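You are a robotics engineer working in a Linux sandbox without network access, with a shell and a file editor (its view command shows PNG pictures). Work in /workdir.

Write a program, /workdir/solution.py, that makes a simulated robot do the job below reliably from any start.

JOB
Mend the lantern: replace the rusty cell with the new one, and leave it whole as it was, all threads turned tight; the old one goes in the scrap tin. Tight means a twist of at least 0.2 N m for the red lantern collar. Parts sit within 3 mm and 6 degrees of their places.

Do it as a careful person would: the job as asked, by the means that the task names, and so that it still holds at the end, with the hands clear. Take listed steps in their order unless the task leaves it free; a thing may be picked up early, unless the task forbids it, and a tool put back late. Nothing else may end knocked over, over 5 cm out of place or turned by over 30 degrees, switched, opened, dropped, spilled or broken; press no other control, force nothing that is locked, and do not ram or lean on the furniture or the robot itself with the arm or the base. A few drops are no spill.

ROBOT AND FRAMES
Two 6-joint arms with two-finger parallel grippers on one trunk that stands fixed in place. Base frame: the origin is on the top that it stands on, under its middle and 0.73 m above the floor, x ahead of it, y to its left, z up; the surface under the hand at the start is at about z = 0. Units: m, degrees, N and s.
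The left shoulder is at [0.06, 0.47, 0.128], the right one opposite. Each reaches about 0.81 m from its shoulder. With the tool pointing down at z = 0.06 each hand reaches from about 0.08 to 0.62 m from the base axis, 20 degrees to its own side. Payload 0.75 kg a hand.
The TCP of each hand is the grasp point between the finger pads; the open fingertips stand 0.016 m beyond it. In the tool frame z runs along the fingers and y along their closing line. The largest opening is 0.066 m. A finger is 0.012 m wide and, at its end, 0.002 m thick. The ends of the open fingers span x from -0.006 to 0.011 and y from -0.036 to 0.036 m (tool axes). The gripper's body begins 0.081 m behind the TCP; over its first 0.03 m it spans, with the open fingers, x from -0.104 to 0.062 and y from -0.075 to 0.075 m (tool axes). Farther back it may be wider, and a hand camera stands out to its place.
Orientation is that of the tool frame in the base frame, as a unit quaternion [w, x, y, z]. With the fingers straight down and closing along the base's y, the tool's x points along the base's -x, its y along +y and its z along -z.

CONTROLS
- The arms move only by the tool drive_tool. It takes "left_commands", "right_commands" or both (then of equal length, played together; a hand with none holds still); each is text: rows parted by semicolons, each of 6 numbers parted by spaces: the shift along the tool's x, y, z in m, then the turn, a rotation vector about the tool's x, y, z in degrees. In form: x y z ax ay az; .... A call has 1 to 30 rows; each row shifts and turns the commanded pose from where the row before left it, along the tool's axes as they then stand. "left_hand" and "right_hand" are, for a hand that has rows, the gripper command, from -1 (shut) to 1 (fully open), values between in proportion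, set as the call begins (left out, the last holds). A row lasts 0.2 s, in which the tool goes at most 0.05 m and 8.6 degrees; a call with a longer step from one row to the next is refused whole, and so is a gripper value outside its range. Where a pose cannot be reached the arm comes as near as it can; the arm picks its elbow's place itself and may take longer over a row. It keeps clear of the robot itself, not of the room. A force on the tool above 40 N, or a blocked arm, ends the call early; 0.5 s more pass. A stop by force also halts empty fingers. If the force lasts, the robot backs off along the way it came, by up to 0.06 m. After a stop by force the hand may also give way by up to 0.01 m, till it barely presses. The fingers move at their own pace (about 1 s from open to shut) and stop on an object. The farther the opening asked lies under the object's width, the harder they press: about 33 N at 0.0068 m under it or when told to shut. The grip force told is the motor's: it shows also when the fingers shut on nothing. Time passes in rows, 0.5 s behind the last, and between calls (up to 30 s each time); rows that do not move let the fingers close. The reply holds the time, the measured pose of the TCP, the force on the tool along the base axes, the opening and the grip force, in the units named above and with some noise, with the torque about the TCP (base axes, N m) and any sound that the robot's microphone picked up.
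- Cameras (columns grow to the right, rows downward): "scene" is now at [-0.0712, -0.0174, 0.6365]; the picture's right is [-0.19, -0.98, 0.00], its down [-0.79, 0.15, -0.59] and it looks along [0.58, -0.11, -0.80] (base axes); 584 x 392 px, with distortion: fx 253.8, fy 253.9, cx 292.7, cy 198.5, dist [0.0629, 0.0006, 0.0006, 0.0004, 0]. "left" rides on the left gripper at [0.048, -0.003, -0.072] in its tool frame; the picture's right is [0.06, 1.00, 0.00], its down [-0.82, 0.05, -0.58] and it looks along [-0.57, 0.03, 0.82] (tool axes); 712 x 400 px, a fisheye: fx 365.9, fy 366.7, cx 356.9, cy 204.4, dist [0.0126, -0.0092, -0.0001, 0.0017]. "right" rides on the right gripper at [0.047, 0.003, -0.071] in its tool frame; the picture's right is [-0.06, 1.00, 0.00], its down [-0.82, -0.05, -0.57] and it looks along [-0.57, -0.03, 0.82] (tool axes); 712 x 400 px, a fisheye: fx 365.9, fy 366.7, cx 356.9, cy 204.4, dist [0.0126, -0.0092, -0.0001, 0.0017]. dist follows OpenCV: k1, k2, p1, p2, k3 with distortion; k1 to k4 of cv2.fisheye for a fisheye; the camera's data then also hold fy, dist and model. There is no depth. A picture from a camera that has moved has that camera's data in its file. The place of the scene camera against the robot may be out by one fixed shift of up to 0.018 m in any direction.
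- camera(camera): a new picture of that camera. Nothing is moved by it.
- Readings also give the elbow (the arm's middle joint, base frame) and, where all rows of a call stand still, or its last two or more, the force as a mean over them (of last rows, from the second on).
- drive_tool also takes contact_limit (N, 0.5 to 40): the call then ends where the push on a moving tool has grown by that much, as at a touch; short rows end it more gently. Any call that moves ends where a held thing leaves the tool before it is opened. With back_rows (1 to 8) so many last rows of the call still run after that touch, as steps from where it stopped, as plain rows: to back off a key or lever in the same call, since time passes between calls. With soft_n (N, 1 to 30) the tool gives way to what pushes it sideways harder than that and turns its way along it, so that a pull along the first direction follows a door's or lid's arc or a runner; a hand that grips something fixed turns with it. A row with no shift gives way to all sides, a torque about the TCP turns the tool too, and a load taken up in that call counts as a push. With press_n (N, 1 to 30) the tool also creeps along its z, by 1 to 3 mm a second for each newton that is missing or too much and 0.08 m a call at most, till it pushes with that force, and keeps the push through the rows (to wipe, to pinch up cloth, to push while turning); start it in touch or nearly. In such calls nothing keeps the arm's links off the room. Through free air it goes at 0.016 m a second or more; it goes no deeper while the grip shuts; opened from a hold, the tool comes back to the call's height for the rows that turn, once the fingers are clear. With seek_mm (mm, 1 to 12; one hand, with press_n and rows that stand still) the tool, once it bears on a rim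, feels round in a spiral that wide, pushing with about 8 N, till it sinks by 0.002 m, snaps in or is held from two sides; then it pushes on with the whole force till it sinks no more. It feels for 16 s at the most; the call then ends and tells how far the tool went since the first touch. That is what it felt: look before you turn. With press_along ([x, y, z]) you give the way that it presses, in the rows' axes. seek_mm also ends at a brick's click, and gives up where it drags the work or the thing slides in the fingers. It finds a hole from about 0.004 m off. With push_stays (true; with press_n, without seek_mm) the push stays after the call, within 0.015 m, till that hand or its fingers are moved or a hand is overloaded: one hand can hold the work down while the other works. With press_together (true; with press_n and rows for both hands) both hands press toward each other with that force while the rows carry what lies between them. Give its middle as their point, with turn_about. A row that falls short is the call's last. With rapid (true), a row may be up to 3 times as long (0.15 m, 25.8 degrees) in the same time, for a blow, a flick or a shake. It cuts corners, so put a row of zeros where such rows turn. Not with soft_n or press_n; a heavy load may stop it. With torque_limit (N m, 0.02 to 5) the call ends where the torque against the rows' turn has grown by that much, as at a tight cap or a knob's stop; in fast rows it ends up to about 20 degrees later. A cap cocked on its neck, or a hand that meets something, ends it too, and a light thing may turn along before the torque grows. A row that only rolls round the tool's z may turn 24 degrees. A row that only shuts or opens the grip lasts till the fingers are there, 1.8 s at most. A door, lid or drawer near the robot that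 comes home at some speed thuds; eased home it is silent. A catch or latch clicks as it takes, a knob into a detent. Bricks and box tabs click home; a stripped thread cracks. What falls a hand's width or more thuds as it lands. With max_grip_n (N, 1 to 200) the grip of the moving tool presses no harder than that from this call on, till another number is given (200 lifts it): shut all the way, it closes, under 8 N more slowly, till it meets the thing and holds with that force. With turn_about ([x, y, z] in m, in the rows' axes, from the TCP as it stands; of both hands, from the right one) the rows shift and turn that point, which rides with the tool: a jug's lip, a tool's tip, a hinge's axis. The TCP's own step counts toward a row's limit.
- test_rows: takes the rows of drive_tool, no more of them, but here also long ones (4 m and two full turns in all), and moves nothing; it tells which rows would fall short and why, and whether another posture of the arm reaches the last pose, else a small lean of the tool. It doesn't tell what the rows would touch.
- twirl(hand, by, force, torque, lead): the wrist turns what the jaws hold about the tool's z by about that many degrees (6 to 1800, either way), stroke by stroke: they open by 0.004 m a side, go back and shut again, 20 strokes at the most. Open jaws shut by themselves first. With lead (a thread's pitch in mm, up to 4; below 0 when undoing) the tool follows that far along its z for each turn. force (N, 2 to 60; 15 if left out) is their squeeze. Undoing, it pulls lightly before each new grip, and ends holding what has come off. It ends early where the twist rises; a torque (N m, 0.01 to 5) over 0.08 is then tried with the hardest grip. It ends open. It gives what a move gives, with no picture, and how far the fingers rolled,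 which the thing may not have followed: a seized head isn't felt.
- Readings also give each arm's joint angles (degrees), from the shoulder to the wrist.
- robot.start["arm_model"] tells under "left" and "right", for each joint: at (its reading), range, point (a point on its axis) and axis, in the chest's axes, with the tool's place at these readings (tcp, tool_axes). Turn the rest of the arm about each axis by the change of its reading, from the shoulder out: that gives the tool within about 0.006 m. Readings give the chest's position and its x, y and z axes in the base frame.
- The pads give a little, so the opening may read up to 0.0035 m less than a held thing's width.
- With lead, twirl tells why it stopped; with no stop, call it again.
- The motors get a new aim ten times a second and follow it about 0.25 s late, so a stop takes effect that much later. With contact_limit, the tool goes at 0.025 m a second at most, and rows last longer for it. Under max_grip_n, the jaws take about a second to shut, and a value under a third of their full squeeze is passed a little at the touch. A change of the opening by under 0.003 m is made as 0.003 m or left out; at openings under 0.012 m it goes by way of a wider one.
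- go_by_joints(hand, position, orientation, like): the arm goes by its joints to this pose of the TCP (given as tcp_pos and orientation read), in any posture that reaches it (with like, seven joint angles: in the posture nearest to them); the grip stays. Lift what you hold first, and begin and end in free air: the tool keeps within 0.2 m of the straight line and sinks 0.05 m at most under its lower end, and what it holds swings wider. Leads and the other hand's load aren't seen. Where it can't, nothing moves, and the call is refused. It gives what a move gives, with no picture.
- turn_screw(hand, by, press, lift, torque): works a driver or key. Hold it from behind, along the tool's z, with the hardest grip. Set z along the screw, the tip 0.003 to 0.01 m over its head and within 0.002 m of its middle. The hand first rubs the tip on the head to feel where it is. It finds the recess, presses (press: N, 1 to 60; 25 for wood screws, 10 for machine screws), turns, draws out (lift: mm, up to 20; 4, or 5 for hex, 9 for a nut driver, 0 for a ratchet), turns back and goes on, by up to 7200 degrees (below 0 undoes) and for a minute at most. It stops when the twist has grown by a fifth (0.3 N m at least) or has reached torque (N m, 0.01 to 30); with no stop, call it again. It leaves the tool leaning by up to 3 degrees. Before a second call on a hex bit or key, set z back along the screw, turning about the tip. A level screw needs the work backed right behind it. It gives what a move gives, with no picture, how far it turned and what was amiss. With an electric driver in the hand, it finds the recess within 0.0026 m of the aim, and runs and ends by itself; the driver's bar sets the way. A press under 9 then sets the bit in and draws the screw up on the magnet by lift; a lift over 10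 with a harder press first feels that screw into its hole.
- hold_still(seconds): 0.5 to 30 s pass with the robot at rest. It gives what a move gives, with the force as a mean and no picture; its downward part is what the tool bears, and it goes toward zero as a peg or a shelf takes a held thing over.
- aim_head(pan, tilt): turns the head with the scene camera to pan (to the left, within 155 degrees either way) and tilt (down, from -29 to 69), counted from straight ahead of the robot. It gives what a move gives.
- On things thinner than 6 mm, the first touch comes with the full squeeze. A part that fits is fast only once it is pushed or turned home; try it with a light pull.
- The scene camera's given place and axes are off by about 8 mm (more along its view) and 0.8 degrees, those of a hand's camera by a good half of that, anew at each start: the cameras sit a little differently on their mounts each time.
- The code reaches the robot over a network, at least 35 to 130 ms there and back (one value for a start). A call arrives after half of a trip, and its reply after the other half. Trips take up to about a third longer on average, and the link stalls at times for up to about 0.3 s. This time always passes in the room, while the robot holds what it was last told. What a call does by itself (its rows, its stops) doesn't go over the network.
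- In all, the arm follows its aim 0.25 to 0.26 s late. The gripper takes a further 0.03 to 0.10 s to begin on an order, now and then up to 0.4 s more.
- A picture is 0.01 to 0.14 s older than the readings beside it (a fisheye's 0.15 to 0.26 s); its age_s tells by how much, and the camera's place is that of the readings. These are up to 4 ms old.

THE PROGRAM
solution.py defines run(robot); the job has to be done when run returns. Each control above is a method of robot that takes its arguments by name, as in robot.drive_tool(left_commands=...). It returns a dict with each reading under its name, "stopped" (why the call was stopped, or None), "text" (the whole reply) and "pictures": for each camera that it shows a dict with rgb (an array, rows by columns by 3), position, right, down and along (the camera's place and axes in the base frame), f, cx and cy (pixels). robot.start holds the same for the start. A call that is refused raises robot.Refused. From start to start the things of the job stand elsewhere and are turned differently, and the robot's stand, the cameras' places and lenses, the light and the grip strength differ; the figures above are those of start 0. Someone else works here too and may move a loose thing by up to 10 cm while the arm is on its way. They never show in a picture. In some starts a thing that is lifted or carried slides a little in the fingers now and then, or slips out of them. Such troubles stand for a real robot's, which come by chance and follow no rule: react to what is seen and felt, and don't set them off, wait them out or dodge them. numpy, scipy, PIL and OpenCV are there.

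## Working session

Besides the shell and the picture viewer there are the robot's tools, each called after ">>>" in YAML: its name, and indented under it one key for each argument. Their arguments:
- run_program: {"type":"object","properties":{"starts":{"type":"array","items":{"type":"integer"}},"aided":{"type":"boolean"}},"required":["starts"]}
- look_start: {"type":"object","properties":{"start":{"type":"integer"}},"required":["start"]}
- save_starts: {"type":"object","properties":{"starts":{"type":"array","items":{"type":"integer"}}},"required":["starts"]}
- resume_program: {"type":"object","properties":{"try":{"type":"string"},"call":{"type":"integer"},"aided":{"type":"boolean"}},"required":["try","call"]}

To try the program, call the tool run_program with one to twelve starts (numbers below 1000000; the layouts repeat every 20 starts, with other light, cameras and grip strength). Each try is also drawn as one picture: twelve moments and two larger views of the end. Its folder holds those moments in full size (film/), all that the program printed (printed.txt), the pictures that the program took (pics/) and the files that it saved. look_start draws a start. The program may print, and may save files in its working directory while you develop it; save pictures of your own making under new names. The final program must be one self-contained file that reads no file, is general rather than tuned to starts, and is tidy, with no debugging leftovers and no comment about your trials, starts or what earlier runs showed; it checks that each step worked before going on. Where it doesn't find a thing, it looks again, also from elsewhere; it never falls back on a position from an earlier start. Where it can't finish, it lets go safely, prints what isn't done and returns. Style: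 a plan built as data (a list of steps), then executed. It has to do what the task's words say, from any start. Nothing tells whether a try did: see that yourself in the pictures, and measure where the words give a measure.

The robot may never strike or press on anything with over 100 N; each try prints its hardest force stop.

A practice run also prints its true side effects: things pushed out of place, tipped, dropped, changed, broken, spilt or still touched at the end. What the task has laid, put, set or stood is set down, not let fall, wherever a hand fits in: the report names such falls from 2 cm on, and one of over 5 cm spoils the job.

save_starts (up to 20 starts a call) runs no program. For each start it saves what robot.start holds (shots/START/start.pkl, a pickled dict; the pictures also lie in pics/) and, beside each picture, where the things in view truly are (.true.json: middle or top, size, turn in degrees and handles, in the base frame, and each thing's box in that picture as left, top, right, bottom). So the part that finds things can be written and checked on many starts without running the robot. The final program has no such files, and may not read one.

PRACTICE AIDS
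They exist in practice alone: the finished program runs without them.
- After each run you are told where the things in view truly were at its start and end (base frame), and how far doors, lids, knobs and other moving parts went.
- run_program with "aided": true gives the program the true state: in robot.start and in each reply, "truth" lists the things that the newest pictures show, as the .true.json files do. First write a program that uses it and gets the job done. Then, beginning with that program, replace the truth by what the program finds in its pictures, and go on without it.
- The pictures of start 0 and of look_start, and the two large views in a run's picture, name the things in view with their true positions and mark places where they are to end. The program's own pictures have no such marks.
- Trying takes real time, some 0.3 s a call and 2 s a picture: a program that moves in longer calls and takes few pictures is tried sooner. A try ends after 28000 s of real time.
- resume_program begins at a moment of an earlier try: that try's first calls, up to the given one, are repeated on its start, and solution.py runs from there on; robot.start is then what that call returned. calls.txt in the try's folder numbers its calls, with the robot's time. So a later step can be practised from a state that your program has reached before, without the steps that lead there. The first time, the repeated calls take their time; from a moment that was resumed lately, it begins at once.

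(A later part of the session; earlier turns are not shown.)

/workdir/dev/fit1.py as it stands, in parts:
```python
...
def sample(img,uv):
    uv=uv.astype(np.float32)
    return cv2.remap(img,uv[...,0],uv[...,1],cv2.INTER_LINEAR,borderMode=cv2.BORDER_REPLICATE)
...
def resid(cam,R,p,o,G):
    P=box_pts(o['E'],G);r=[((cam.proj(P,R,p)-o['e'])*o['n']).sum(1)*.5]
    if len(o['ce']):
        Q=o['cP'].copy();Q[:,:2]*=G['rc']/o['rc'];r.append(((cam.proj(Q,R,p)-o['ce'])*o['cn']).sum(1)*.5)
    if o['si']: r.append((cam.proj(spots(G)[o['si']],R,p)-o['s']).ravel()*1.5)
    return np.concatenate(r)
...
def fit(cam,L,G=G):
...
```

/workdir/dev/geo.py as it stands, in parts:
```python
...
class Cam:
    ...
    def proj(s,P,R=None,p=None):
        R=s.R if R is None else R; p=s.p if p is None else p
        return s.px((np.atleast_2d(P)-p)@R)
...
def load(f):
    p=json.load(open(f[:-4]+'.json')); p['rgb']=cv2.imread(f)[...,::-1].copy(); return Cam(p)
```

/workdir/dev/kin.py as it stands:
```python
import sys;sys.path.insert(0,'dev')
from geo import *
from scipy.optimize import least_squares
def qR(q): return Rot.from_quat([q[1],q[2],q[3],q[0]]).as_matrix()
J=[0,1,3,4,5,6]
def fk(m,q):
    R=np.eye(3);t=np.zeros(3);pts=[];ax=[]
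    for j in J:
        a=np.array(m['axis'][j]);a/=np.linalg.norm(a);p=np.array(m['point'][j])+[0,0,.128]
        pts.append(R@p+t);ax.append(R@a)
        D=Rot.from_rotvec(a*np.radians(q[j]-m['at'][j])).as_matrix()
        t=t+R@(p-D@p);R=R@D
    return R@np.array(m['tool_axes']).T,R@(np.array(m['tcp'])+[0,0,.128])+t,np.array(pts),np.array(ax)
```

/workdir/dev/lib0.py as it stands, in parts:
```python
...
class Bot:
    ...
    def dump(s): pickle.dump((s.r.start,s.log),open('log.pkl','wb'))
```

```bash
cd /workdir; cat > dev/a3.py <<'E'
import sys;sys.path.insert(0,'dev')
from kin import *
h='left'
for s in (0,):
    st,log=pickle.load(open(f'runs/004_start{s}/log.pkl','rb'));m=st['arm_model'][h]
    p=np.array(st[h+'_tcp_pos']);R=qR(st[h+'_orientation']);prev=None;A=[];B=[]
    for i,(n,k,r) in enumerate(log):
        if n=='drive_tool' and h+'_commands' in k:
            for row in k[h+'_commands'].split(';'):
                v=np.array(row.split(),float);p=p+R@v[:3];R=R@Rot.from_rotvec(v[3:],degrees=True).as_matrix()
        if n=='camera':
            c=Cam(r['pictures'][h]);Rr=qR(last[h+'_orientation']);A.append(np.c_[Rr,np.eye(3)]);B.append(c.p-last[h+'_tcp_pos']);continue
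        last=r
        if n=='hold_still':
            q=np.array(r[h+'_joint angles']);_,pt,pts,ax=fk(m,q);pm=np.array(r[h+'_tcp_pos']);Rm=qR(r[h+'_orientation'])
            Jm=np.r_[np.cross(ax,pm-pts).T,ax.T];e=np.r_[pm-p,Rot.from_matrix(Rm@R.T).as_rotvec()]
            dq=np.degrees(np.linalg.solve(Jm,e))
            print(i,(e[:3]*1000).round(1),'dq',dq.round(2),'moved',(q-prev)[J].round(1) if prev is not None else '',r[h+'_force']);prev=q
    A=np.vstack(A);B=np.concatenate(B);x=np.linalg.lstsq(A,B,rcond=1e-6)[0];print(x*1000,np.std(A@x-B)*1000)
E
python3 dev/a3.py
```

```text
2 [ 0.3 -1.2  3.6] dq [ 0.26 -0.07 -0.62 -0.34  0.45  0.58] moved  [0.1, -0.2, 2.3]
5 [ 0.1 -1.2  2. ] dq [ 0.27 -0.08 -0.3  -0.32  0.08  0.12] moved [  0.    0.    0.3   0.   -0.4 -20.5] [-0.2, -0.5, 1.7]
8 [ 0.2 -0.8  1.7] dq [ 0.13 -0.08 -0.23 -0.15  0.07  0.19] moved [ -0.1   0.    0.    0.1   0.  -19.9] [0.9, -0.2, 1.3]
11 [ 0.4 -0.9  1.3] dq [ 0.11 -0.05 -0.2  -0.13 -0.02  0.36] moved [  0.    0.    0.1   0.   -0.1 -19.8] [0.9, -2.0, 2.2]
14 [ 0.3 -0.8  1. ] dq [ 0.12 -0.05 -0.14 -0.15 -0.06 -0.15] moved [ 0.   0.   0.   0.  -0.1 19.5] [0.6, -0.2, 1.0]
17 [ 0.3 -1.   0.8] dq [ 0.21  0.03 -0.2  -0.28 -0.02  0.14] moved [ 0.   0.1  0.1  0.   0.  20.2] [-0.2, 0.6, 0.6]
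20 [ 0.3 -0.9  0.7] dq [ 0.14  0.01 -0.15 -0.18 -0.06 -0.33] moved [ 0.   0.   0.   0.   0.1 19.5] [-0.5, 1.0, 0.3]
23 [ 0.3 -0.8  0.7] dq [ 0.14  0.01 -0.16 -0.18 -0.03 -0.11] moved [ 0.   0.   0.   0.   0.  20.3] [-0.3, 0.5, -0.1]
26 [ 0.2 -0.7  0.5] dq [ 0.14  0.01 -0.12 -0.18 -0.04 -0.29] moved [ 0.   0.   0.   0.   0.  19.8] [0.4, -1.2, 1.1]
29 [ 0.1 -0.5  0.3] dq [ 0.13 -0.01 -0.06 -0.17 -0.05 -0.37] moved [ 0.   0.   0.   0.1  0.  20. ] [1.3, -0.4, 1.1]
32 [-0.1 -0.5  0.2] dq [ 0.15  0.06 -0.12 -0.16  0.08  0.18] moved [  0.    0.    0.    0.    0.  -19.6] [0.3, -0.3, 0.6]
35 [ 0.2 -0.3  0.2] dq [ 0.06  0.   -0.05 -0.1  -0.04  0.15] moved [ -0.1   0.    0.    0.    0.  -19.9] [-2.5, 3.0, -0.7]
38 [ 0.6 -0.1  0.2] dq [-0.04  0.07 -0.14 -0.06  0.06  0.09] moved [ -0.1   0.    0.    0.1   0.  -20.1] [-1.1, 1.8, -1.3]
41 [-1.1  0.6  0.2] dq [ 0.15 -0.19  0.18 -0.16  0.06  0.3 ] moved [ 0.2 -0.2  0.3 -0.2  0.1  0.2] [-2.1, 3.0, -1.6]
44 [ 2.5 -0.3 -2.6] dq [-0.19  0.89 -0.61 -0.16  0.44  0.1 ] moved [-0.3  1.1 -0.8  0.   0.4 -0.2] [3.4, -3.5, 0.9]
47 [ 0.5  2.  -2.5] dq [-0.12  0.37  0.03 -0.26  0.38 -0.07] moved [ 0.  -0.6  0.6  0.  -0.1 -0.1] [0.0, 0.1, -1.0]
50 [-0.4 -1.  -2.6] dq [ 0.29  0.53 -0.15 -0.27  0.15  0.46] moved [ 0.4  0.2 -0.2  0.  -0.2  0.5] [3.1, -3.8, 1.1]
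53 [-1.4  0.1 -5.6] dq [ 0.33  0.48  0.5  -0.31 -0.29  0.51] moved [ 0.   0.   0.7  0.  -0.4  0. ] [-0.8, 0.5, -2.6]
56 [-0.2 -1.2 -1.9] dq [ 0.27  0.45 -0.2  -0.23  0.11  0.42] moved [ 0.   0.  -0.7  0.   0.4  0. ] [2.5, -4.2, 0.9]
59 [-0.5  0.7 -3. ] dq [-0.02  0.18  0.36  0.02 -0.19 -0.38] moved [-0.2 -0.3  0.6  0.2 -0.4 -0.7] [-0.5, 1.9, -2.2]
62 [ 0.3 -1.6 -1.6] dq [ 0.28  0.49 -0.31 -0.29  0.08  0.23] moved [ 0.3  0.3 -0.7 -0.4  0.3  0.5] [2.9, -3.2, 0.2]
65 [ 2.1 -1.3 -4.4] dq [-0.13  1.08 -0.49 -0.    0.18 -0.12] moved [-0.4  0.6 -0.2  0.4  0.  -0.4] [4.4, -4.5, 0.6]
68 [-1.   0.3 -0.7] dq [ 0.26 -0.13  0.28 -0.32 -0.14  0.33] moved [ 0.3 -1.3  0.8 -0.3 -0.3  0.4] [-3.0, 3.8, -1.9]
71 [-0.6  0.8 -0.9] dq [ 0.24 -0.01  0.18 -0.46  0.06  0.22] moved [ 0.   0.2 -0.2 -0.2  0.3 -0.1] [-1.6, 1.3, -0.7]
74 [-0.6  0.6 -0.8] dq [ 0.26  0.02  0.12 -0.45  0.09  0.49] moved [0.  0.  0.  0.1 0.  0.4] [-1.2, 1.7, -0.3]
77 [-0.2  1.2 -0.5] dq [ 0.   -0.08  0.19 -0.19  0.02  0.24] moved [ 0.   0.5 -0.4 -0.8  1.1 -0.4] [-2.8, 3.5, -1.5]
80 [-1.1  1.1  0.2] dq [ 0.12 -0.15  0.15 -0.18  0.23  0.06] moved [-0.3  0.1 -0.1  0.1  0.  -1.1] [-2.6, 2.9, -0.6]
82 [-0.9  1.  -0.4] dq [ 0.21 -0.19  0.31 -0.38 -0.06 -0.  ] moved [-0.3  0.3 -0.6  0.5  0.  -0.2] [-1.9, 3.1, -0.8]
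84 [-0.7  1.   0.8] dq [ 0.04 -0.22  0.13 -0.1   0.15  0.16] moved [ 0.   1.3 -1.7  0.2  1.8 -0.8] [-3.7, 2.8, -1.2]
86 [-0.8  2.  -0.3] dq [ 0.08 -0.45  0.64 -0.34 -0.32 -0.14] moved [ 0.9  1.6 -1.9 -0.6  0.4  0.4] [-3.2, 3.4, -1.9]
89 [ 1.1 -1.4 -1.4] dq [ 0.21  0.5  -0.38 -0.38  0.07 -0.02] moved [-0.3  0.   0.   2.1  0.5 -1.2] [1.8, -3.2, 0.5]
91 [ 2.4  0.6 -4.1] dq [-0.25  0.78 -0.2  -0.18  0.12 -0.24] moved [ 0.2  0.   0.6  0.1 -1.1  1.1] [3.7, -3.9, 1.3]
93 [ 1.6  1.1 -4. ] dq [-0.16  0.6   0.02 -0.26  0.05 -0.13] moved [ 0.5 -0.1  0.   0.1  0.   1. ] [0.5, -0.7, -1.1]
95 [ 1.5 -0.2 -3.1] dq [-0.06  0.51 -0.05 -0.2  -0.15 -0.05] moved [ 0.1  0.   0.  -0.6  0.3  0.7] [0.9, -1.4, -1.6]
98 [ 2.4 -1.6 -5.1] dq [ 0.01  1.31 -0.68 -0.28  0.31 -0.13] moved [ 0.8 -0.3  1.3 -0.4 -1.5  0.9] [2.9, -3.6, 0.7]
100 [ 2.1 -0.  -7.3] dq [-0.14  1.08  0.06 -0.23 -0.27 -0.26] moved [ 0.2  0.  -0.1 -0.9  0.5  1. ] [2.2, -1.1, -2.2]
102 [-0.2  0.8 -5. ] dq [ 0.15  0.61  0.24 -0.39  0.04  0.1 ] moved [-0.2 -0.1 -1.3  0.3  2.5 -0.1] [-1.2, 0.2, -1.5]
104 [-0.5  1.1 -3.5] dq [ 0.14  0.56 -0.   -0.33  0.47 -0.34] moved [-0.8  0.  -0.1  0.8 -0.3  0.3] [0.2, -0.2, -0.9]
107 [ 1.8 -0.2 -4.9] dq [-0.1   0.93 -0.22 -0.19  0.09 -0.21] moved [ 0.  -0.5  1.3  0.  -2.6  1.6] [3.9, -3.8, 1.4]
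109 [ 1.6 -2.1 -4.6] dq [ 0.2   0.82 -0.15 -0.36 -0.4   0.12] moved [ 0.  -0.5  0.2  0.   0.2 -0.5] [2.9, -3.6, 0.3]
111 [ 0.9 -0.4 -4.6] dq [ 0.08  0.55  0.21 -0.27 -0.41 -0.45] moved [-0.2  0.   0.   0.   1.3  1.7] [1.6, -2.3, -1.0]
113 [-0.3  0.4 -7.7] dq [ 0.24  0.98  0.29 -0.45 -0.04  0.09] moved [ 0.  -0.2  0.   0.   0.2 -0.5] [1.5, -3.1, -1.6]
116 [ 0.8 -1.5 -5. ] dq [ 0.22  1.06 -0.35 -0.31  0.19 -0.28] moved [-0.3 -0.4  0.7  0.2 -1.5  0.8] [3.5, -3.9, 1.0]
118 [ 2.2 -1.1 -4.3] dq [ 0.03  0.92 -0.31 -0.36 -0.06  0.17] moved [ 0.1 -1.2  0.9  0.  -0.3 -0.2] [2.9, -3.8, 1.7]
120 [ 1.1 -1.4 -4.1] dq [ 0.21  1.04 -0.48 -0.38  0.33  0.17] moved [ 0.  -0.7  0.4  0.3 -0.5 -0.8] [3.6, -5.7, 1.3]
122 [ 0.2  1.2 -4.4] dq [-0.01  0.43  0.34 -0.26 -0.07 -0.01] moved [ 0.  -0.1 -1.3  1.3  3.4  0.8] [-1.2, 1.2, -2.1]
125 [-0.8  0.8 -0.3] dq [ 0.08 -0.05  0.13 -0.12  0.16  0.26] moved [ 0.   0.1 -1.2 -0.5  0.6 -0.2] [-3.3, 3.4, -2.5]
127 [-0.4  2.  -0.6] dq [-0.07 -0.08  0.22 -0.14  0.23 -0.33] moved [ 0.1  0.  -0.1 -0.8  0.   0.7] [-2.8, 3.7, -1.2]
129 [-0.5  1.2 -1.7] dq [ 0.18  0.07  0.24 -0.44  0.07 -0.12] moved [ 0.   0.  -0.4  1.1  0.  -0.1] [-2.0, 1.6, -1.7]
131 [ 0.4  0.2 -2.2] dq [ 0.21  0.2   0.16 -0.5  -0.16  0.04] moved [ 0.   0.  -0.1  0.4  0.1  1.2] [-1.9, 1.1, -2.2]
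134 [ 2.   0.4 -5. ] dq [-0.24  0.66  0.16 -0.08 -0.24 -0.12] moved [ 0.4  0.  -0.1 -0.5  0.4 -0.7] [0.2, -0.1, -1.7]
136 [-0.8  1.7 -0.4] dq [ 0.14 -0.42  0.58 -0.36 -0.29  0.06] moved [ 0.   0.  -2.1 -0.1  2.2  0. ] [-1.9, 3.2, -2.9]
138 [-0.7  1.9 -0.4] dq [ 0.08 -0.37  0.52 -0.34 -0.19  0.18] moved [-0.9  1.5 -1.4  1.1  1.8 -0.9] [-2.7, 3.0, -1.5]
140 [-0.1  1.3  0.1] dq [ 0.13 -0.19  0.2  -0.44  0.01  0.29] moved [ 0.   0.4 -0.6  0.   0.1  0. ] [-2.4, 3.1, -2.2]
143 [-1.1  0.3  0.3] dq [ 0.2  -0.18  0.17 -0.18 -0.01  0.5 ] moved [ 0.   1.5 -2.1 -0.7  1.6 -1.4] [-3.3, 4.3, -2.2]
145 [-0.1 -0.  -1.2] dq [ 0.27  0.11  0.07 -0.48 -0.05  0.15] moved [-1.5  0.1 -0.2  2.6  0.4 -0.5] [-1.7, 0.7, -0.5]
147 [-0.8 -0.3 -1.2] dq [ 0.25 -0.09  0.33 -0.23 -0.31  0.32] moved [-0.2  0.  -0.9  0.3  0.4 -1.3] [-2.4, 4.0, -2.0]
149 [-0.1  1.5 -0.4] dq [-0.1  -0.24  0.38 -0.07 -0.13 -0.21] moved [ 1.6  0.5 -1.  -1.   1.7  1.2] [-2.7, 4.0, -1.9]
152 [ 1.8 -1.2 -3. ] dq [ 0.26  0.9  -0.58 -0.65  0.35  0.27] moved [ 0.   0.   1.6  1.2 -2.3 -0.2] [2.8, -4.4, 1.8]
154 [ 1.8 -1.9 -4.2] dq [ 0.24  1.19 -0.72 -0.49  0.46  0.29] moved [-0.9 -0.4  0.   1.6 -0.8 -0.6] [3.1, -4.7, 1.7]
156 [ 3.5 -0.7 -4.3] dq [-0.34  0.93 -0.35  0.   -0.01 -0.4 ] moved [ 0.  -0.3  0.2 -0.1 -0.1  1.1] [3.3, -4.2, 1.9]
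158 [ 1.5 -0.4 -4.7] dq [-0.08  0.84 -0.14 -0.13  0.13  0.24] moved [ 0.3  0.   0.  -0.1 -0.1  0. ] [0.9, -1.7, -1.5]
161 [ 2.3 -0.1 -4.8] dq [-0.2   0.98 -0.31 -0.1   0.3  -0.09] moved [ 0.3 -0.4  0.  -0.8 -0.6 -0.4] [2.5, -3.7, 0.5]
163 [ 1.3  1.3 -3.7] dq [-0.06  0.57 -0.04 -0.41  0.31 -0.28] moved [ 0.2  0.   0.   0.  -0.7  1.9] [1.7, -2.2, -0.1]
165 [ 1.  -1.1 -4.8] dq [ 0.26  0.91 -0.27 -0.52  0.19 -0.3 ] moved [-0.1 -0.6  0.1  0.5 -0.4  0.7] [1.6, -3.1, -0.1]
166 [ 1.  -0.9 -4.2] dq [ 0.23  0.77 -0.21 -0.49  0.11 -0.34] moved [ 0.  -0.1  0.   0.   0.1  0. ] [2.0, -1.4, -0.1]
167 [ 0.9 -0.6 -3.8] dq [ 0.21  0.7  -0.2  -0.49  0.17 -0.24] moved [-0.1  0.   0.   0.   0.   0. ] [1.3, -1.1, -0.6]
170 [ 0.3  0.5 -0.1] dq [-0.03 -0.07  0.1  -0.11 -0.07  0.13] moved [ 0.6  0.6 -1.4 -0.7  2.1  1.9] [-1.1, 1.7, -1.8]
173 [1.1 0.2 1. ] dq [-0.05  0.11 -0.35 -0.16  0.25 -0.2 ] moved [-1.2  1.4 -2.1  0.2  0.5 -1.4] [-0.6, 1.5, 0.1]
176 [ 0.7  0.4 -4. ] dq [-0.06  0.55  0.07 -0.11  0.12 -0.06] moved [ 1.2  0.   1.6 -0.7 -1.7  1.2] [-0.4, 0.8, -2.8]
179 [-1.  -0.9 -3.8] dq [ 0.41  0.56  0.   -0.38  0.17  0.5 ] moved [ 0.6 -1.7  1.1 -0.1 -1.3  1.7] [-1.0, 1.5, -1.7]
182 [ 0.8 -0.1 -0.3] dq [ 0.09  0.18 -0.18 -0.34  0.08  0.16] moved [ 0.8  0.7 -1.7  0.2  1.1  1.7] [1.1, -0.7, 1.7]
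185 [ 0.1 -0.6 -5. ] dq [ 0.16  0.6   0.16 -0.22 -0.04  0.13] moved [-2.  -0.2 -1.4  2.8  0.7 -1.2] [0.8, -1.0, -0.7]
188 [-0.7 -1.  -2.6] dq [ 0.28  0.47 -0.12 -0.2   0.24 -0.01] moved [-0.3 -0.7 -1.4  0.9  2.6  0.3] [-2.1, 1.9, -1.3]
191 [-0.1 -0.7 -1.2] dq [ 0.32  0.23 -0.12 -0.48  0.06  0.42] moved [-0.9 -0.1 -1.2  0.3  1.   0.4] [1.1, -0.8, 0.7]
[ 47.4496  -2.7982 -69.5752  -1.2064   1.305    2.6742] 0.14978319417593758
```

```bash
cd /workdir; cat > dev/tex.py <<'E'
import sys;sys.path.insert(0,'dev')
from fit1 import *
G=pickle.load(open('dev/G.pkl','rb'));SC=57/55
G={k:(v*SC if k not in('zt','zf','zs') else (v-.011)*SC+.011) for k,v in G.items()}
def prep(d):
    c=d['cam'];im=cv2.GaussianBlur(c.rgb.astype(np.float32),(0,0),1.2);s=im.sum(2)
    rb=(im[...,0]-im[...,2])/s;rg=(im[...,0]-im[...,1])/s
    m=(rb>.085)&(rg<.15)&(rg>0)&(s>200)&(im.max(2)<250);m=m.astype(np.uint8)
    for P in ([[x*.068,y*.068,z] for x in(-1,1) for y in(-1,1) for z in (0,.011)]+[[x*.03,y*.03,.126] for x in(-1,1) for y in(-1,1)],):
        cv2.fillConvexPoly(m,cv2.convexHull(c.proj(np.array(P),d['R'],d['p']).astype(np.int32)),0)
    m=cv2.morphologyEx(m,cv2.MORPH_CLOSE,np.ones((5,5)));m[[0,-1]]=0;m[:,[0,-1]]=0
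    d['m']=cv2.erode(m,np.ones((11,11))).astype(np.float32);d['g']=np.log(c.rgb.astype(np.float32).sum(2)+20)
def align(D,sched=((3,3),(3,2),(1.5,2),(1.,1.5),(1.,1.5),(1.,1.5))):
    for d in D: prep(d)
    for sig,res in [x for x in sched for _ in range(3)]:
        xs=np.arange(-.25,.17,res*1e-3);ys=np.arange(-.27,.27,res*1e-3);X,Y=np.meshgrid(xs,ys,indexing='ij');P=np.c_[X.ravel(),Y.ravel(),0*X.ravel()];sh=X.shape
        Is=[];Ws=[]
        for d in D:
            uv=d['cam'].proj(P,d['R'],d['p']).reshape(*sh,2);m=sample(d['m'],uv)*(np.linalg.norm(P-d['p'],axis=1).reshape(sh)<.42).astype(np.float32);g=sample(cv2.GaussianBlur(d['g'],(0,0),.8),uv)
            bl=lambda s:cv2.GaussianBlur(g*m,(0,0),s)/(cv2.GaussianBlur(m,(0,0),s)+1e-6)
            Is.append((bl(sig)-bl(sig*3)).ravel());Ws.append((cv2.GaussianBlur(m,(0,0),sig*2)>.97).ravel().astype(np.float32))
        Is=np.array(Is);Ws=np.array(Ws);W=Ws.sum(0)+1e-6;M=(Is*Ws).sum(0)/W
        gx,gy=[g.ravel()/(res*1e-3) for g in np.gradient(M.reshape(sh))]
        Ws*=cv2.erode((W>1.5).reshape(sh).astype(np.uint8),np.ones((3,3))).ravel()
        sd=1.48*np.median(np.abs((Is-M)[Ws>0]));Ws=Ws/(1+((Is-M)/(3*sd))**2);W=Ws.sum(0)+1e-6;M=(Is*Ws).sum(0)/W
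        n=len(D);B=np.zeros((len(P),6*n),np.float32);H=np.zeros((6*n,6*n));b=np.zeros(6*n);k=1/(sd*sd*8*sig*sig)
        for i,d in enumerate(D):
            v=P-d['p'];g=np.c_[gx,gy,-(gx*v[:,0]+gy*v[:,1])/v[:,2]];Jk=-np.c_[np.cross(v,g),g]
            s=slice(6*i,6*i+6);H[s,s]+=k*(Jk*Ws[i][:,None]).T@Jk;b[s]+=k*Jk.T@(Ws[i]*(Is[i]-M));B[:,s]=Jk*(Ws[i]/np.sqrt(W))[:,None]
            f=lambda x:resid(d['cam'],Rot.from_rotvec(x[:3]).as_matrix()@d['R'],d['p']+x[3:],d['o'],G)
            r=f(np.zeros(6));Jl=np.array([(f(e*1e-5)-r)/1e-5 for e in np.eye(6)]).T;w=.3/(1+(r/.5)**2)
            H[s,s]+=(Jl*w[:,None]).T@Jl;b[s]+=Jl.T@(w*r)
        B=B.astype(np.float64);H-=k*(B.T@B);del B
        x=-np.linalg.solve(H,b).reshape(n,6)
        for d,y in zip(D,x): d['R']=Rot.from_rotvec(y[:3]).as_matrix()@d['R'];d['p']=d['p']+y[3:]
    print('last step',np.degrees(abs(x[:,:3]).max()),abs(x[:,3:]).max()*1000,sd,flush=True)
    cv2.imwrite('dev/ortho.png',np.clip(128+M.reshape(sh)*2500,0,255))
if __name__=='__main__':
    out=[]
    for s,L in ((0,[.33,.16,0]),(6,[.28,.11,0]),(8,[.33,.01,0])):
        D=[]
        for run in ('003','004'):
            try: st,log=pickle.load(open(f'runs/{run}_start{s}/log.pkl','rb'))
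            except FileNotFoundError: continue
            for i,(name,k,r) in enumerate(log):
                if name=='drive_tool': lk=k
                if name!='camera': last=r
                if name=='camera' and k['camera']!='scene' and k['camera']+'_hand' not in lk:
                    cam=Cam(r['pictures'][k['camera']]);R,p,o=fit(cam,np.array(L),G)
                    D.append(dict(s=s,run=run,i=i,L=np.array(L),h=k['camera'],cam=cam,R=R,p=p,Rl=R,pl=p,o=o,read={a:b for a,b in last.items() if a not in('pictures','truth')},model=st['arm_model']))
        align(D)
        e=np.array([np.degrees(Rot.from_matrix(d['R']@d['Rl'].T).as_rotvec()) for d in D]);print(s,len(D),e.mean(0),e.std(0))
        for d in D: del d['m'],d['g']
        out+=D
    pickle.dump(out,open('dev/d2.pkl','wb'))
E
time python3 dev/tex.py
```

```text
last step 0.0028325057105428727 0.01731452877025948 0.002837408
0 80 [-0.2166 -0.5724  0.1647] [0.6117 1.0802 0.3512]
last step 0.008349413268292688 0.04306574318341966 0.0043325196
6 80 [-0.2621 -0.6072 -0.0121] [0.9279 1.9765 0.1839]
last step 0.003502249170819686 0.018175096020246976 0.0022982694
8 45 [-0.0306 -0.3572  0.1608] [0.5877 0.7127 0.1824][ WARN:0@34.145] global loadsave.cpp:1063 imwrite_ Unsupported depth image for selected encoder is fallbacked to CV_8U.

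real	1m26.512s
user	1m49.081s
sys	0m8.389s
```

View /workdir/dev/ortho.png

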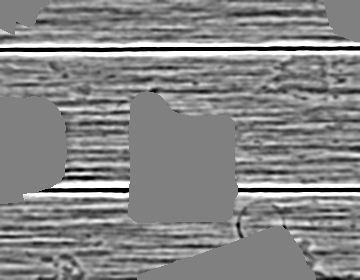

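```bash
cd /workdir; cat > dev/k2.py <<'E'
import sys;sys.path.insert(0,'dev')
from kin import *
data=pickle.load(open('dev/d2.pkl','rb'))
for s in (0,6,8):
  for h in ('left','right'):
    D=[d for d in data if d['s']==s and d['h']==h];m=D[0]['model'][h]
    Rct=Rot.from_matrix([qR(d['read'][h+'_orientation']).T@d['cam'].R for d in D]).mean().as_matrix()
    A=[];B=[]
    for d in D:
        d['q']=np.array(d['read'][h+'_joint angles']);d['Rt'],d['pt'],d['pts'],d['ax']=fk(m,d['q'])
        d['Rr']=d['cam'].R@Rct.T;d['pr']=np.array(d['read'][h+'_tcp_pos'])
        A.append(np.c_[d['Rr'],np.eye(3)]);B.append(d['cam'].p-d['pr'])
        com=[(d['pts'][1]+d['pts'][2])/2,(d['pts'][2]+d['pts'][4])/2,d['pts'][4]*.6+.4*d['pt']];ms=[1.2,1.,1.]
        d['tau']=np.array([sum(ms[i]*np.cross(com[i]-d['pts'][j],[0,0,-9.8])@d['ax'][j] for i in range([0,0,1,2,2,2][j],3)) for j in range(6)])
    x=np.linalg.lstsq(np.vstack(A),np.concatenate(B),rcond=None)[0];h0=x[:3];print(s,h,'given he',x*1000)
    for d in D: d['pr']=d['cam'].p-x[3:]-d['Rr']@h0
    def f(x,mode,raw=False):
        out=[]
        for d in D:
            dq=x[:6].copy()
            if mode>0: dq[1:5]+=x[15:19]*d['tau'][1:5]
            if mode>1: dq+=x[20:26]*np.radians(d['q'][J]-D[0]['q'][J])
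            R=d['cam'].R@Rot.from_rotvec(x[6:9]).as_matrix();p=d['pr']+d['Rr']@x[9:12]
            for j in range(5,-1,-1):
                M=Rot.from_rotvec(d['ax'][j]*dq[j]).as_matrix();R=M@R;p=M@(p-d['pts'][j])+d['pts'][j]
            e=Rot.from_matrix(d['R']@R.T).as_rotvec();ep=d['p']*(1+x[19])+d['L']+x[12:15]-p
            if raw==2: out.append(np.degrees(np.linalg.solve(np.r_[np.cross(d['ax'],p-d['pts']).T,d['ax'].T],np.r_[ep,e])))
            else: out.append(np.r_[np.degrees(e)/.2,ep*1000])
        out=np.array(out)
        return out if raw else np.r_[out.ravel(),x[:6]/.05,x[6:9]/.005,(x[9:12]-h0)/.006,x[12:15]/.0005,x[15:19]/.02,x[19]/.02,x[20:]/.03]
    for mode in (0,1,2):
        x=least_squares(f,np.zeros(26),args=(mode,),loss='soft_l1').x;o=f(x,mode,True)
        print('  ',np.degrees(x[:6]).round(1),np.degrees(x[6:9]).round(1),(x[9:15]*1000).round(1),np.degrees(x[15:19]).round(2),x[19:].round(3),'rms deg',(o[:,:3].std(0)*.2).round(2),'mm',o[:,3:].std(0).round(2))
        if s==0 and h=='left' and mode==1: rep=[(d['run'],d['i'],d['q'][J],r.round(2),(e*[.2,.2,.2,1,1,1]).round(1)) for d,r,e in zip(D,f(x,mode,2),o)]
for r in rep[:15]+rep[31:56]: print(*r)
E
time python3 dev/k2.py
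```

```text
0 left given he [ 47.5439  -2.9425 -71.3566  -1.0912   1.3982   0.8868]
   [-0.   0.2 -0.5 -0.8  1.7  3.2] [-0.3 -0.  -0.1] [ 47.8  -3.9 -80.   -2.    0.2  -0.2] [-0.  0.  0.  0.] [-0.  0.  0.  0.  0.  0.  0.] rms deg [0.15 0.14 0.31] mm [0.75 0.73 0.6 ]
   [-0.   0.1 -0.4 -0.8  1.9  3.2] [-0.3 -0.1 -0.1] [ 47.8  -3.9 -79.2  -2.2   0.3  -0.2] [ 0.01 -0.02  1.07  0.1 ] [-0.  0.  0.  0.  0.  0.  0.] rms deg [0.14 0.12 0.31] mm [0.75 0.75 0.59]
   [-0.1 -0.  -0.7 -0.8  1.9  3. ] [-0.3 -0.1 -0.1] [ 48.   -3.8 -79.3  -1.4   0.1  -0.2] [ 0.06 -0.02  0.1  -0.34] [ 0.001 -0.006 -0.003  0.006 -0.016  0.    -0.003] rms deg [0.14 0.12 0.31] mm [0.75 0.72 0.59]
0 right given he [ 46.9833   2.7078 -71.1162  -1.036   -0.6383   1.5882]
   [ 0.9 -1.5  1.1 -0.6 -2.9 -1.6] [ 0.6 -0.2 -0.2] [ 50.6   5.5 -68.3   0.2   0.3  -0. ] [-0.  0.  0.  0.] [-0.007  0.     0.     0.     0.     0.     0.   ] rms deg [0.29 0.43 0.27] mm [1.22 1.85 1.49]
   [ 0.9 -2.1  0.2 -0.6 -2.9 -1.6] [ 0.3 -0.2 -0.2] [ 49.9   5.1 -68.4   0.2   0.2  -0.1] [0.05 0.22 1.01 1.18] [-0.004  0.     0.     0.     0.     0.     0.   ] rms deg [0.26 0.42 0.28] mm [1.19 1.98 1.33]
   [ 0.9 -1.9 -1.3 -1.1 -1.2 -1.2] [-0.  -0.1 -0.1] [ 49.8   5.5 -62.9   0.2   0.1   0.1] [-0.01  0.41  0.12 -0.16] [-0.005  0.008 -0.019 -0.03  -0.034 -0.036 -0.016] rms deg [0.2  0.39 0.2 ] mm [1.27 1.54 0.99]
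6 left given he [ 46.8951  -2.7248 -70.8106  -1.534   -0.5141   0.303 ]
   [ 1.1  0.1  0.1 -2.2 -1.5 -1.1] [0.  0.1 0.1] [ 59.4  -3.7 -77.4   2.9   0.1  -0.1] [0. 0. 0. 0.] [-0.006  0.     0.     0.     0.     0.     0.   ] rms deg [0.07 0.12 0.14] mm [0.34 0.5  0.39]
   [ 1.1 -0.1  0.8 -2.2 -1.4 -1. ] [0.1 0.1 0.1] [ 59.5  -3.7 -77.1   2.7   0.2  -0.1] [ 0.02 -0.17  0.51  0.28] [-0.005  0.     0.     0.     0.     0.     0.   ] rms deg [0.08 0.11 0.14] mm [0.34 0.51 0.37]
   [ 1.1  0.1  0.6 -2.2 -1.5 -1.1] [0.1 0.1 0.1] [ 59.4  -3.8 -76.9   2.2   0.3  -0. ] [-0.01 -0.1   0.03  0.02] [-0.007  0.     0.001 -0.004 -0.006 -0.005 -0.002] rms deg [0.08 0.11 0.12] mm [0.38 0.48 0.38]
6 right given he [ 47.037    2.9283 -70.3934  -0.4068  -1.3022   2.4677]
   [ 0.6 -0.7  0.7 -1.4 -0.9  2. ] [ 0.7 -0.4 -0.2] [ 42.4  -0.2 -59.4   0.1   0.1  -0.1] [0. 0. 0. 0.] [0.005 0.    0.    0.    0.    0.    0.   ] rms deg [0.29 0.6  0.29] mm [1.13 1.24 1.32]
   [ 0.7 -1.3 -0.3 -1.5 -1.   2.1] [ 0.5 -0.4 -0.2] [ 42.   -0.4 -59.3   0.1   0.1  -0.2] [0.07 0.23 0.82 1.09] [0.007 0.    0.    0.    0.    0.    0.   ] rms deg [0.29 0.58 0.29] mm [1.17 1.3  1.1 ]
   [ 0.7 -0.4 -0.8 -2.3  1.   2.8] [-0.1 -0.2 -0.1] [ 44.1   0.1 -55.9   0.   -0.   -0. ] [-0.03  0.07  0.08 -0.11] [ 0.008 -0.01   0.    -0.018 -0.054 -0.037 -0.029] rms deg [0.22 0.5  0.18] mm [1.06 1.14 0.98]
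8 left given he [ 47.574   -2.9104 -71.1388   1.1598  -0.4832   0.8676]
   [ 1.2  0.4 -0.4 -2.8  0.1 -0.3] [-0.3 -0.2 -0.1] [ 48.2  -5.  -70.7   0.2   0.   -0. ] [0. 0. 0. 0.] [-0.005  0.     0.     0.     0.     0.     0.   ] rms deg [0.21 0.22 0.32] mm [0.68 1.13 0.86]
   [ 1.2  0.2 -0.8 -2.9  0.2 -0.3] [-0.3 -0.2 -0.1] [ 48.5  -5.1 -70.4   0.1   0.2  -0. ] [0.02 0.06 1.03 0.46] [-0.003  0.     0.     0.     0.     0.     0.   ] rms deg [0.21 0.2  0.32] mm [0.69 1.15 0.83]
   [ 1.1  0.6 -0.6 -2.9  0.2 -0.4] [-0.3 -0.2 -0.1] [ 48.5  -5.  -70.4   0.1   0.1  -0. ] [-0.02 -0.01  0.2  -0.08] [-0.005 -0.004  0.003  0.    -0.014 -0.004 -0.003] rms deg [0.21 0.21 0.3 ] mm [0.69 1.13 0.82]
8 right given he [ 47.8821   3.3078 -71.0819   0.7046   0.3262   1.5416]
   [-0.5 -0.6  0.9  1.5 -1.1 -1.2] [0.4 0.3 0.1] [ 48.3   4.4 -65.8   0.1   0.1  -0.1] [0. 0. 0. 0.] [-0.008  0.     0.     0.     0.     0.     0.   ] rms deg [0.19 0.28 0.18] mm [0.72 1.06 0.72]
   [-0.5 -0.6  0.5  1.5 -1.1 -1.2] [0.2 0.3 0.1] [ 47.3   4.3 -65.9   0.1   0.1  -0.1] [-0.    0.12  0.6   0.21] [-0.009  0.     0.     0.     0.     0.     0.   ] rms deg [0.19 0.27 0.18] mm [0.72 1.11 0.71]
   [-0.6  0.   0.6  1.2 -0.5 -1.1] [-0.   0.3  0.1] [ 45.7   4.2 -62.4   0.1   0.    0. ] [-0.15  0.06  0.23 -0.01] [-0.015  0.007 -0.002 -0.027 -0.016 -0.022 -0.004] rms deg [0.17 0.27 0.16] mm [0.58 0.76 0.44]
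003 2 [56.7  3.6 97.9  0.  78.7 56.5] [-0.09 -0.29 -0.03 -0.07  0.33 -0.06] [ 0.  -0.1  0.  -0.   1.4  2. ]
003 4 [ 52.9   0.2 104.3  -0.3  76.3  23.2] [ 0.02  0.19 -0.31  0.12  0.35  0.66] [ 0.1  0.2  0.7 -0.1 -1.3  0.7]
003 6 [ 46.4  -1.3 104.8   0.2  76.3 -13.9] [ 0.26 -0.01  0.06 -0.1  -0.06  1.06] [ 0.1 -0.1  0.8 -1.6 -1.3 -0.3]
003 8 [ 42.4   1.3 101.1   0.1  77.5 -47.6] [-0.01 -0.06  0.11 -0.   -0.09 -0.02] [-0.  -0.  -0.  -0.2  0.2 -0.2]
003 10 [ 39.5   7.9  93.1   0.1  79.  -80.6] [ 0.03 -0.12  0.12  0.01 -0.03  0.65] [-0.  -0.   0.6 -1.1  0.4  0.2]
003 12 [ 41.7   3.1 100.1  -0.1  77.1 -48.6] [-0.1   0.27 -0.37  0.01  0.12 -0.75] [-0.   0.  -0.6  2.1 -0.4  0.2]
003 14 [ 46.8  -1.  104.1   0.1  76.9 -13.1] [-0.13  0.06 -0.08 -0.    0.02 -0.82] [ 0.  -0.  -0.7  1.3  0.6  0. ]
003 16 [ 52.7  -1.  104.3  -0.4  76.8  22.9] [-0.11 -0.07  0.06  0.05  0.05 -0.97] [ 0.   0.1 -0.8  0.5  1.3  0.1]
003 18 [56.9  2.7 99.6 -0.2 77.1 56.8] [-0.13 -0.06  0.16  0.04 -0.06 -0.59] [ 0.   0.1 -0.5  0.3  1.2 -0.4]
003 20 [58.3  9.6 90.8  0.1 79.8 88.3] [ 0.01 -0.03  0.11 -0.01 -0.17 -0.44] [-0.1 -0.1 -0.5 -0.3  0.3 -0.4]
003 22 [ 57.5  15.9  81.7   0.1  82.1 117.2] [ 0.03  0.01  0.02 -0.01 -0.2  -0.16] [-0.1 -0.1 -0.2 -0.1 -0.4 -0.2]
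003 24 [ 54.3  21.9  72.8   0.2  85.6 144.3] [ 0.13  0.17 -0.25  0.02  0.1  -0.76] [ 0.   0.  -0.9 -1.1 -1.3 -0.1]
003 26 [ 56.9  17.4  81.    0.   82.3 117.5] [-0.1   0.31 -0.41 -0.04  0.13  0.36] [ 0.  -0.   0.5  1.9 -0.9 -0.3]
003 28 [58.4  9.3 91.   0.  79.5 88.4] [ 0.04  0.21 -0.22 -0.02 -0.01  0.34] [-0.  -0.   0.3  0.5 -1.3 -0.4]
003 30 [57.   3.2 99.  -0.1 77.4 56.6] [ 0.03  0.05 -0.12  0.05  0.07  0.41] [-0.   0.   0.4 -0.  -0.8  0.3]
004 3 [50.8  1.5 98.7 -0.3 79.8 11.2] [-0.   -0.   -0.05 -0.02  0.04 -0.02] [ 0.  -0.  -0.   0.1  0.   0.2]
004 6 [50.8  1.5 99.  -0.3 79.4 -9.3] [-0.   -0.03  0.   -0.03  0.04  0.01] [ 0.  -0.   0.  -0.   0.2  0.2]
004 9 [ 50.7   1.5  99.   -0.2  79.4 -29.2] [-0.03 -0.01 -0.   -0.01  0.03  0.  ] [0.  0.  0.  0.1 0.2 0.1]
004 12 [ 50.7   1.5  99.1  -0.2  79.3 -49. ] [-0.07  0.04  0.    0.06 -0.   -0.1 ] [-0.   0.1 -0.   0.3  0.1 -0.3]
004 15 [ 50.7   1.5  99.1  -0.2  79.2 -29.5] [ 0.02  0.    0.02 -0.05 -0.02  0.04] [ 0.  -0.   0.  -0.   0.  -0.1]
004 18 [50.7  1.6 99.2 -0.2 79.2 -9.3] [ 0.04 -0.09  0.1  -0.03 -0.05  0.05] [-0.  -0.   0.  -0.4  0.2  0. ]
004 21 [50.7  1.6 99.2 -0.2 79.3 10.2] [ 0.01 -0.03  0.01 -0.01  0.02 -0.02] [ 0.  -0.  -0.  -0.1  0.1  0.2]
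004 24 [50.7  1.6 99.2 -0.2 79.3 30.5] [-0.01 -0.07  0.05 -0.01 -0.01 -0.05] [-0.  -0.  -0.  -0.1  0.3  0.2]
004 27 [50.7  1.6 99.2 -0.2 79.3 50.3] [-0.03  0.02 -0.05  0.01  0.06 -0.11] [ 0.   0.  -0.1  0.1  0.1  0.2]
004 30 [50.7  1.6 99.2 -0.1 79.3 70.3] [ 0.03  0.03  0.02 -0.04 -0.05 -0.04] [ 0.  -0.  -0.1 -0.  -0.1 -0.3]
004 33 [50.7  1.6 99.2 -0.1 79.3 50.7] [ 0.04  0.06 -0.04 -0.01  0.01 -0.02] [ 0.   0.  -0.1 -0.1 -0.3 -0.2]
004 36 [50.6  1.6 99.2 -0.1 79.3 30.8] [ 0.01 -0.01 -0.02 -0.02  0.05 -0.04] [ 0.   0.  -0.1 -0.1  0.1  0.1]
004 39 [50.5  1.6 99.2  0.  79.3 10.7] [ 0.01 -0.01 -0.02 -0.01  0.03 -0.  ] [ 0.  -0.  -0.  -0.1  0.   0.2]
004 42 [50.7  1.4 99.5 -0.2 79.4 10.9] [ 0.01 -0.03  0.03 -0.01 -0.04 -0.02] [-0.  -0.  -0.  -0.   0.1 -0. ]
004 45 [50.4  2.5 98.7 -0.2 79.8 10.7] [-0.02 -0.01  0.01  0.01 -0.01 -0.03] [-0.  -0.  -0.   0.1  0.1  0. ]
004 48 [50.4  1.9 99.3 -0.2 79.7 10.6] [ 0.01 -0.02 -0.01 -0.02  0.01 -0.01] [-0.  -0.  -0.  -0.   0.   0.2]
004 51 [50.8  2.1 99.1 -0.2 79.5 11.1] [ 0.   -0.05  0.04 -0.04  0.   -0.03] [ 0.  -0.  -0.  -0.1  0.3  0.1]
004 54 [50.8  2.1 99.8 -0.2 79.1 11.1] [ 0.   -0.06  0.08 -0.02 -0.07 -0.03] [-0.  -0.  -0.  -0.1  0.2 -0.1]
004 57 [50.8  2.1 99.1 -0.2 79.5 11.1] [ 0.   -0.01  0.    0.01  0.01 -0.02] [-0.   0.  -0.  -0.1  0.   0.1]
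004 60 [50.6  1.8 99.7  0.  79.1 10.4] [-0.01 -0.04  0.01 -0.    0.03 -0.03] [ 0.  -0.  -0.  -0.   0.2  0.2]
004 63 [50.9  2.1 99.  -0.4 79.4 10.9] [ 0.02 -0.04  0.08 -0.02 -0.05 -0.01] [ 0.  -0.  -0.  -0.2  0.1 -0.1]
004 66 [50.5  2.7 98.8  0.  79.4 10.5] [-0.04 -0.02  0.07  0.03 -0.05 -0.07] [-0.   0.  -0.   0.1  0.2 -0.2]
004 69 [50.8  1.4 99.6 -0.3 79.1 10.9] [ 0.03  0.01 -0.05 -0.01  0.07  0.02] [ 0.   0.  -0.  -0.1 -0.1  0.2]
004 72 [50.8  1.6 99.4 -0.5 79.4 10.8] [-0.   -0.02  0.   -0.02  0.01 -0.03] [ 0.  -0.  -0.   0.   0.1  0.1]
004 75 [50.8  1.6 99.4 -0.4 79.4 11.2] [ 0.   -0.01  0.   -0.01  0.01 -0.02] [ 0.  -0.  -0.  -0.   0.1  0.1]
real	0m37.044s
user	0m41.311s
sys	0m0.138s
```

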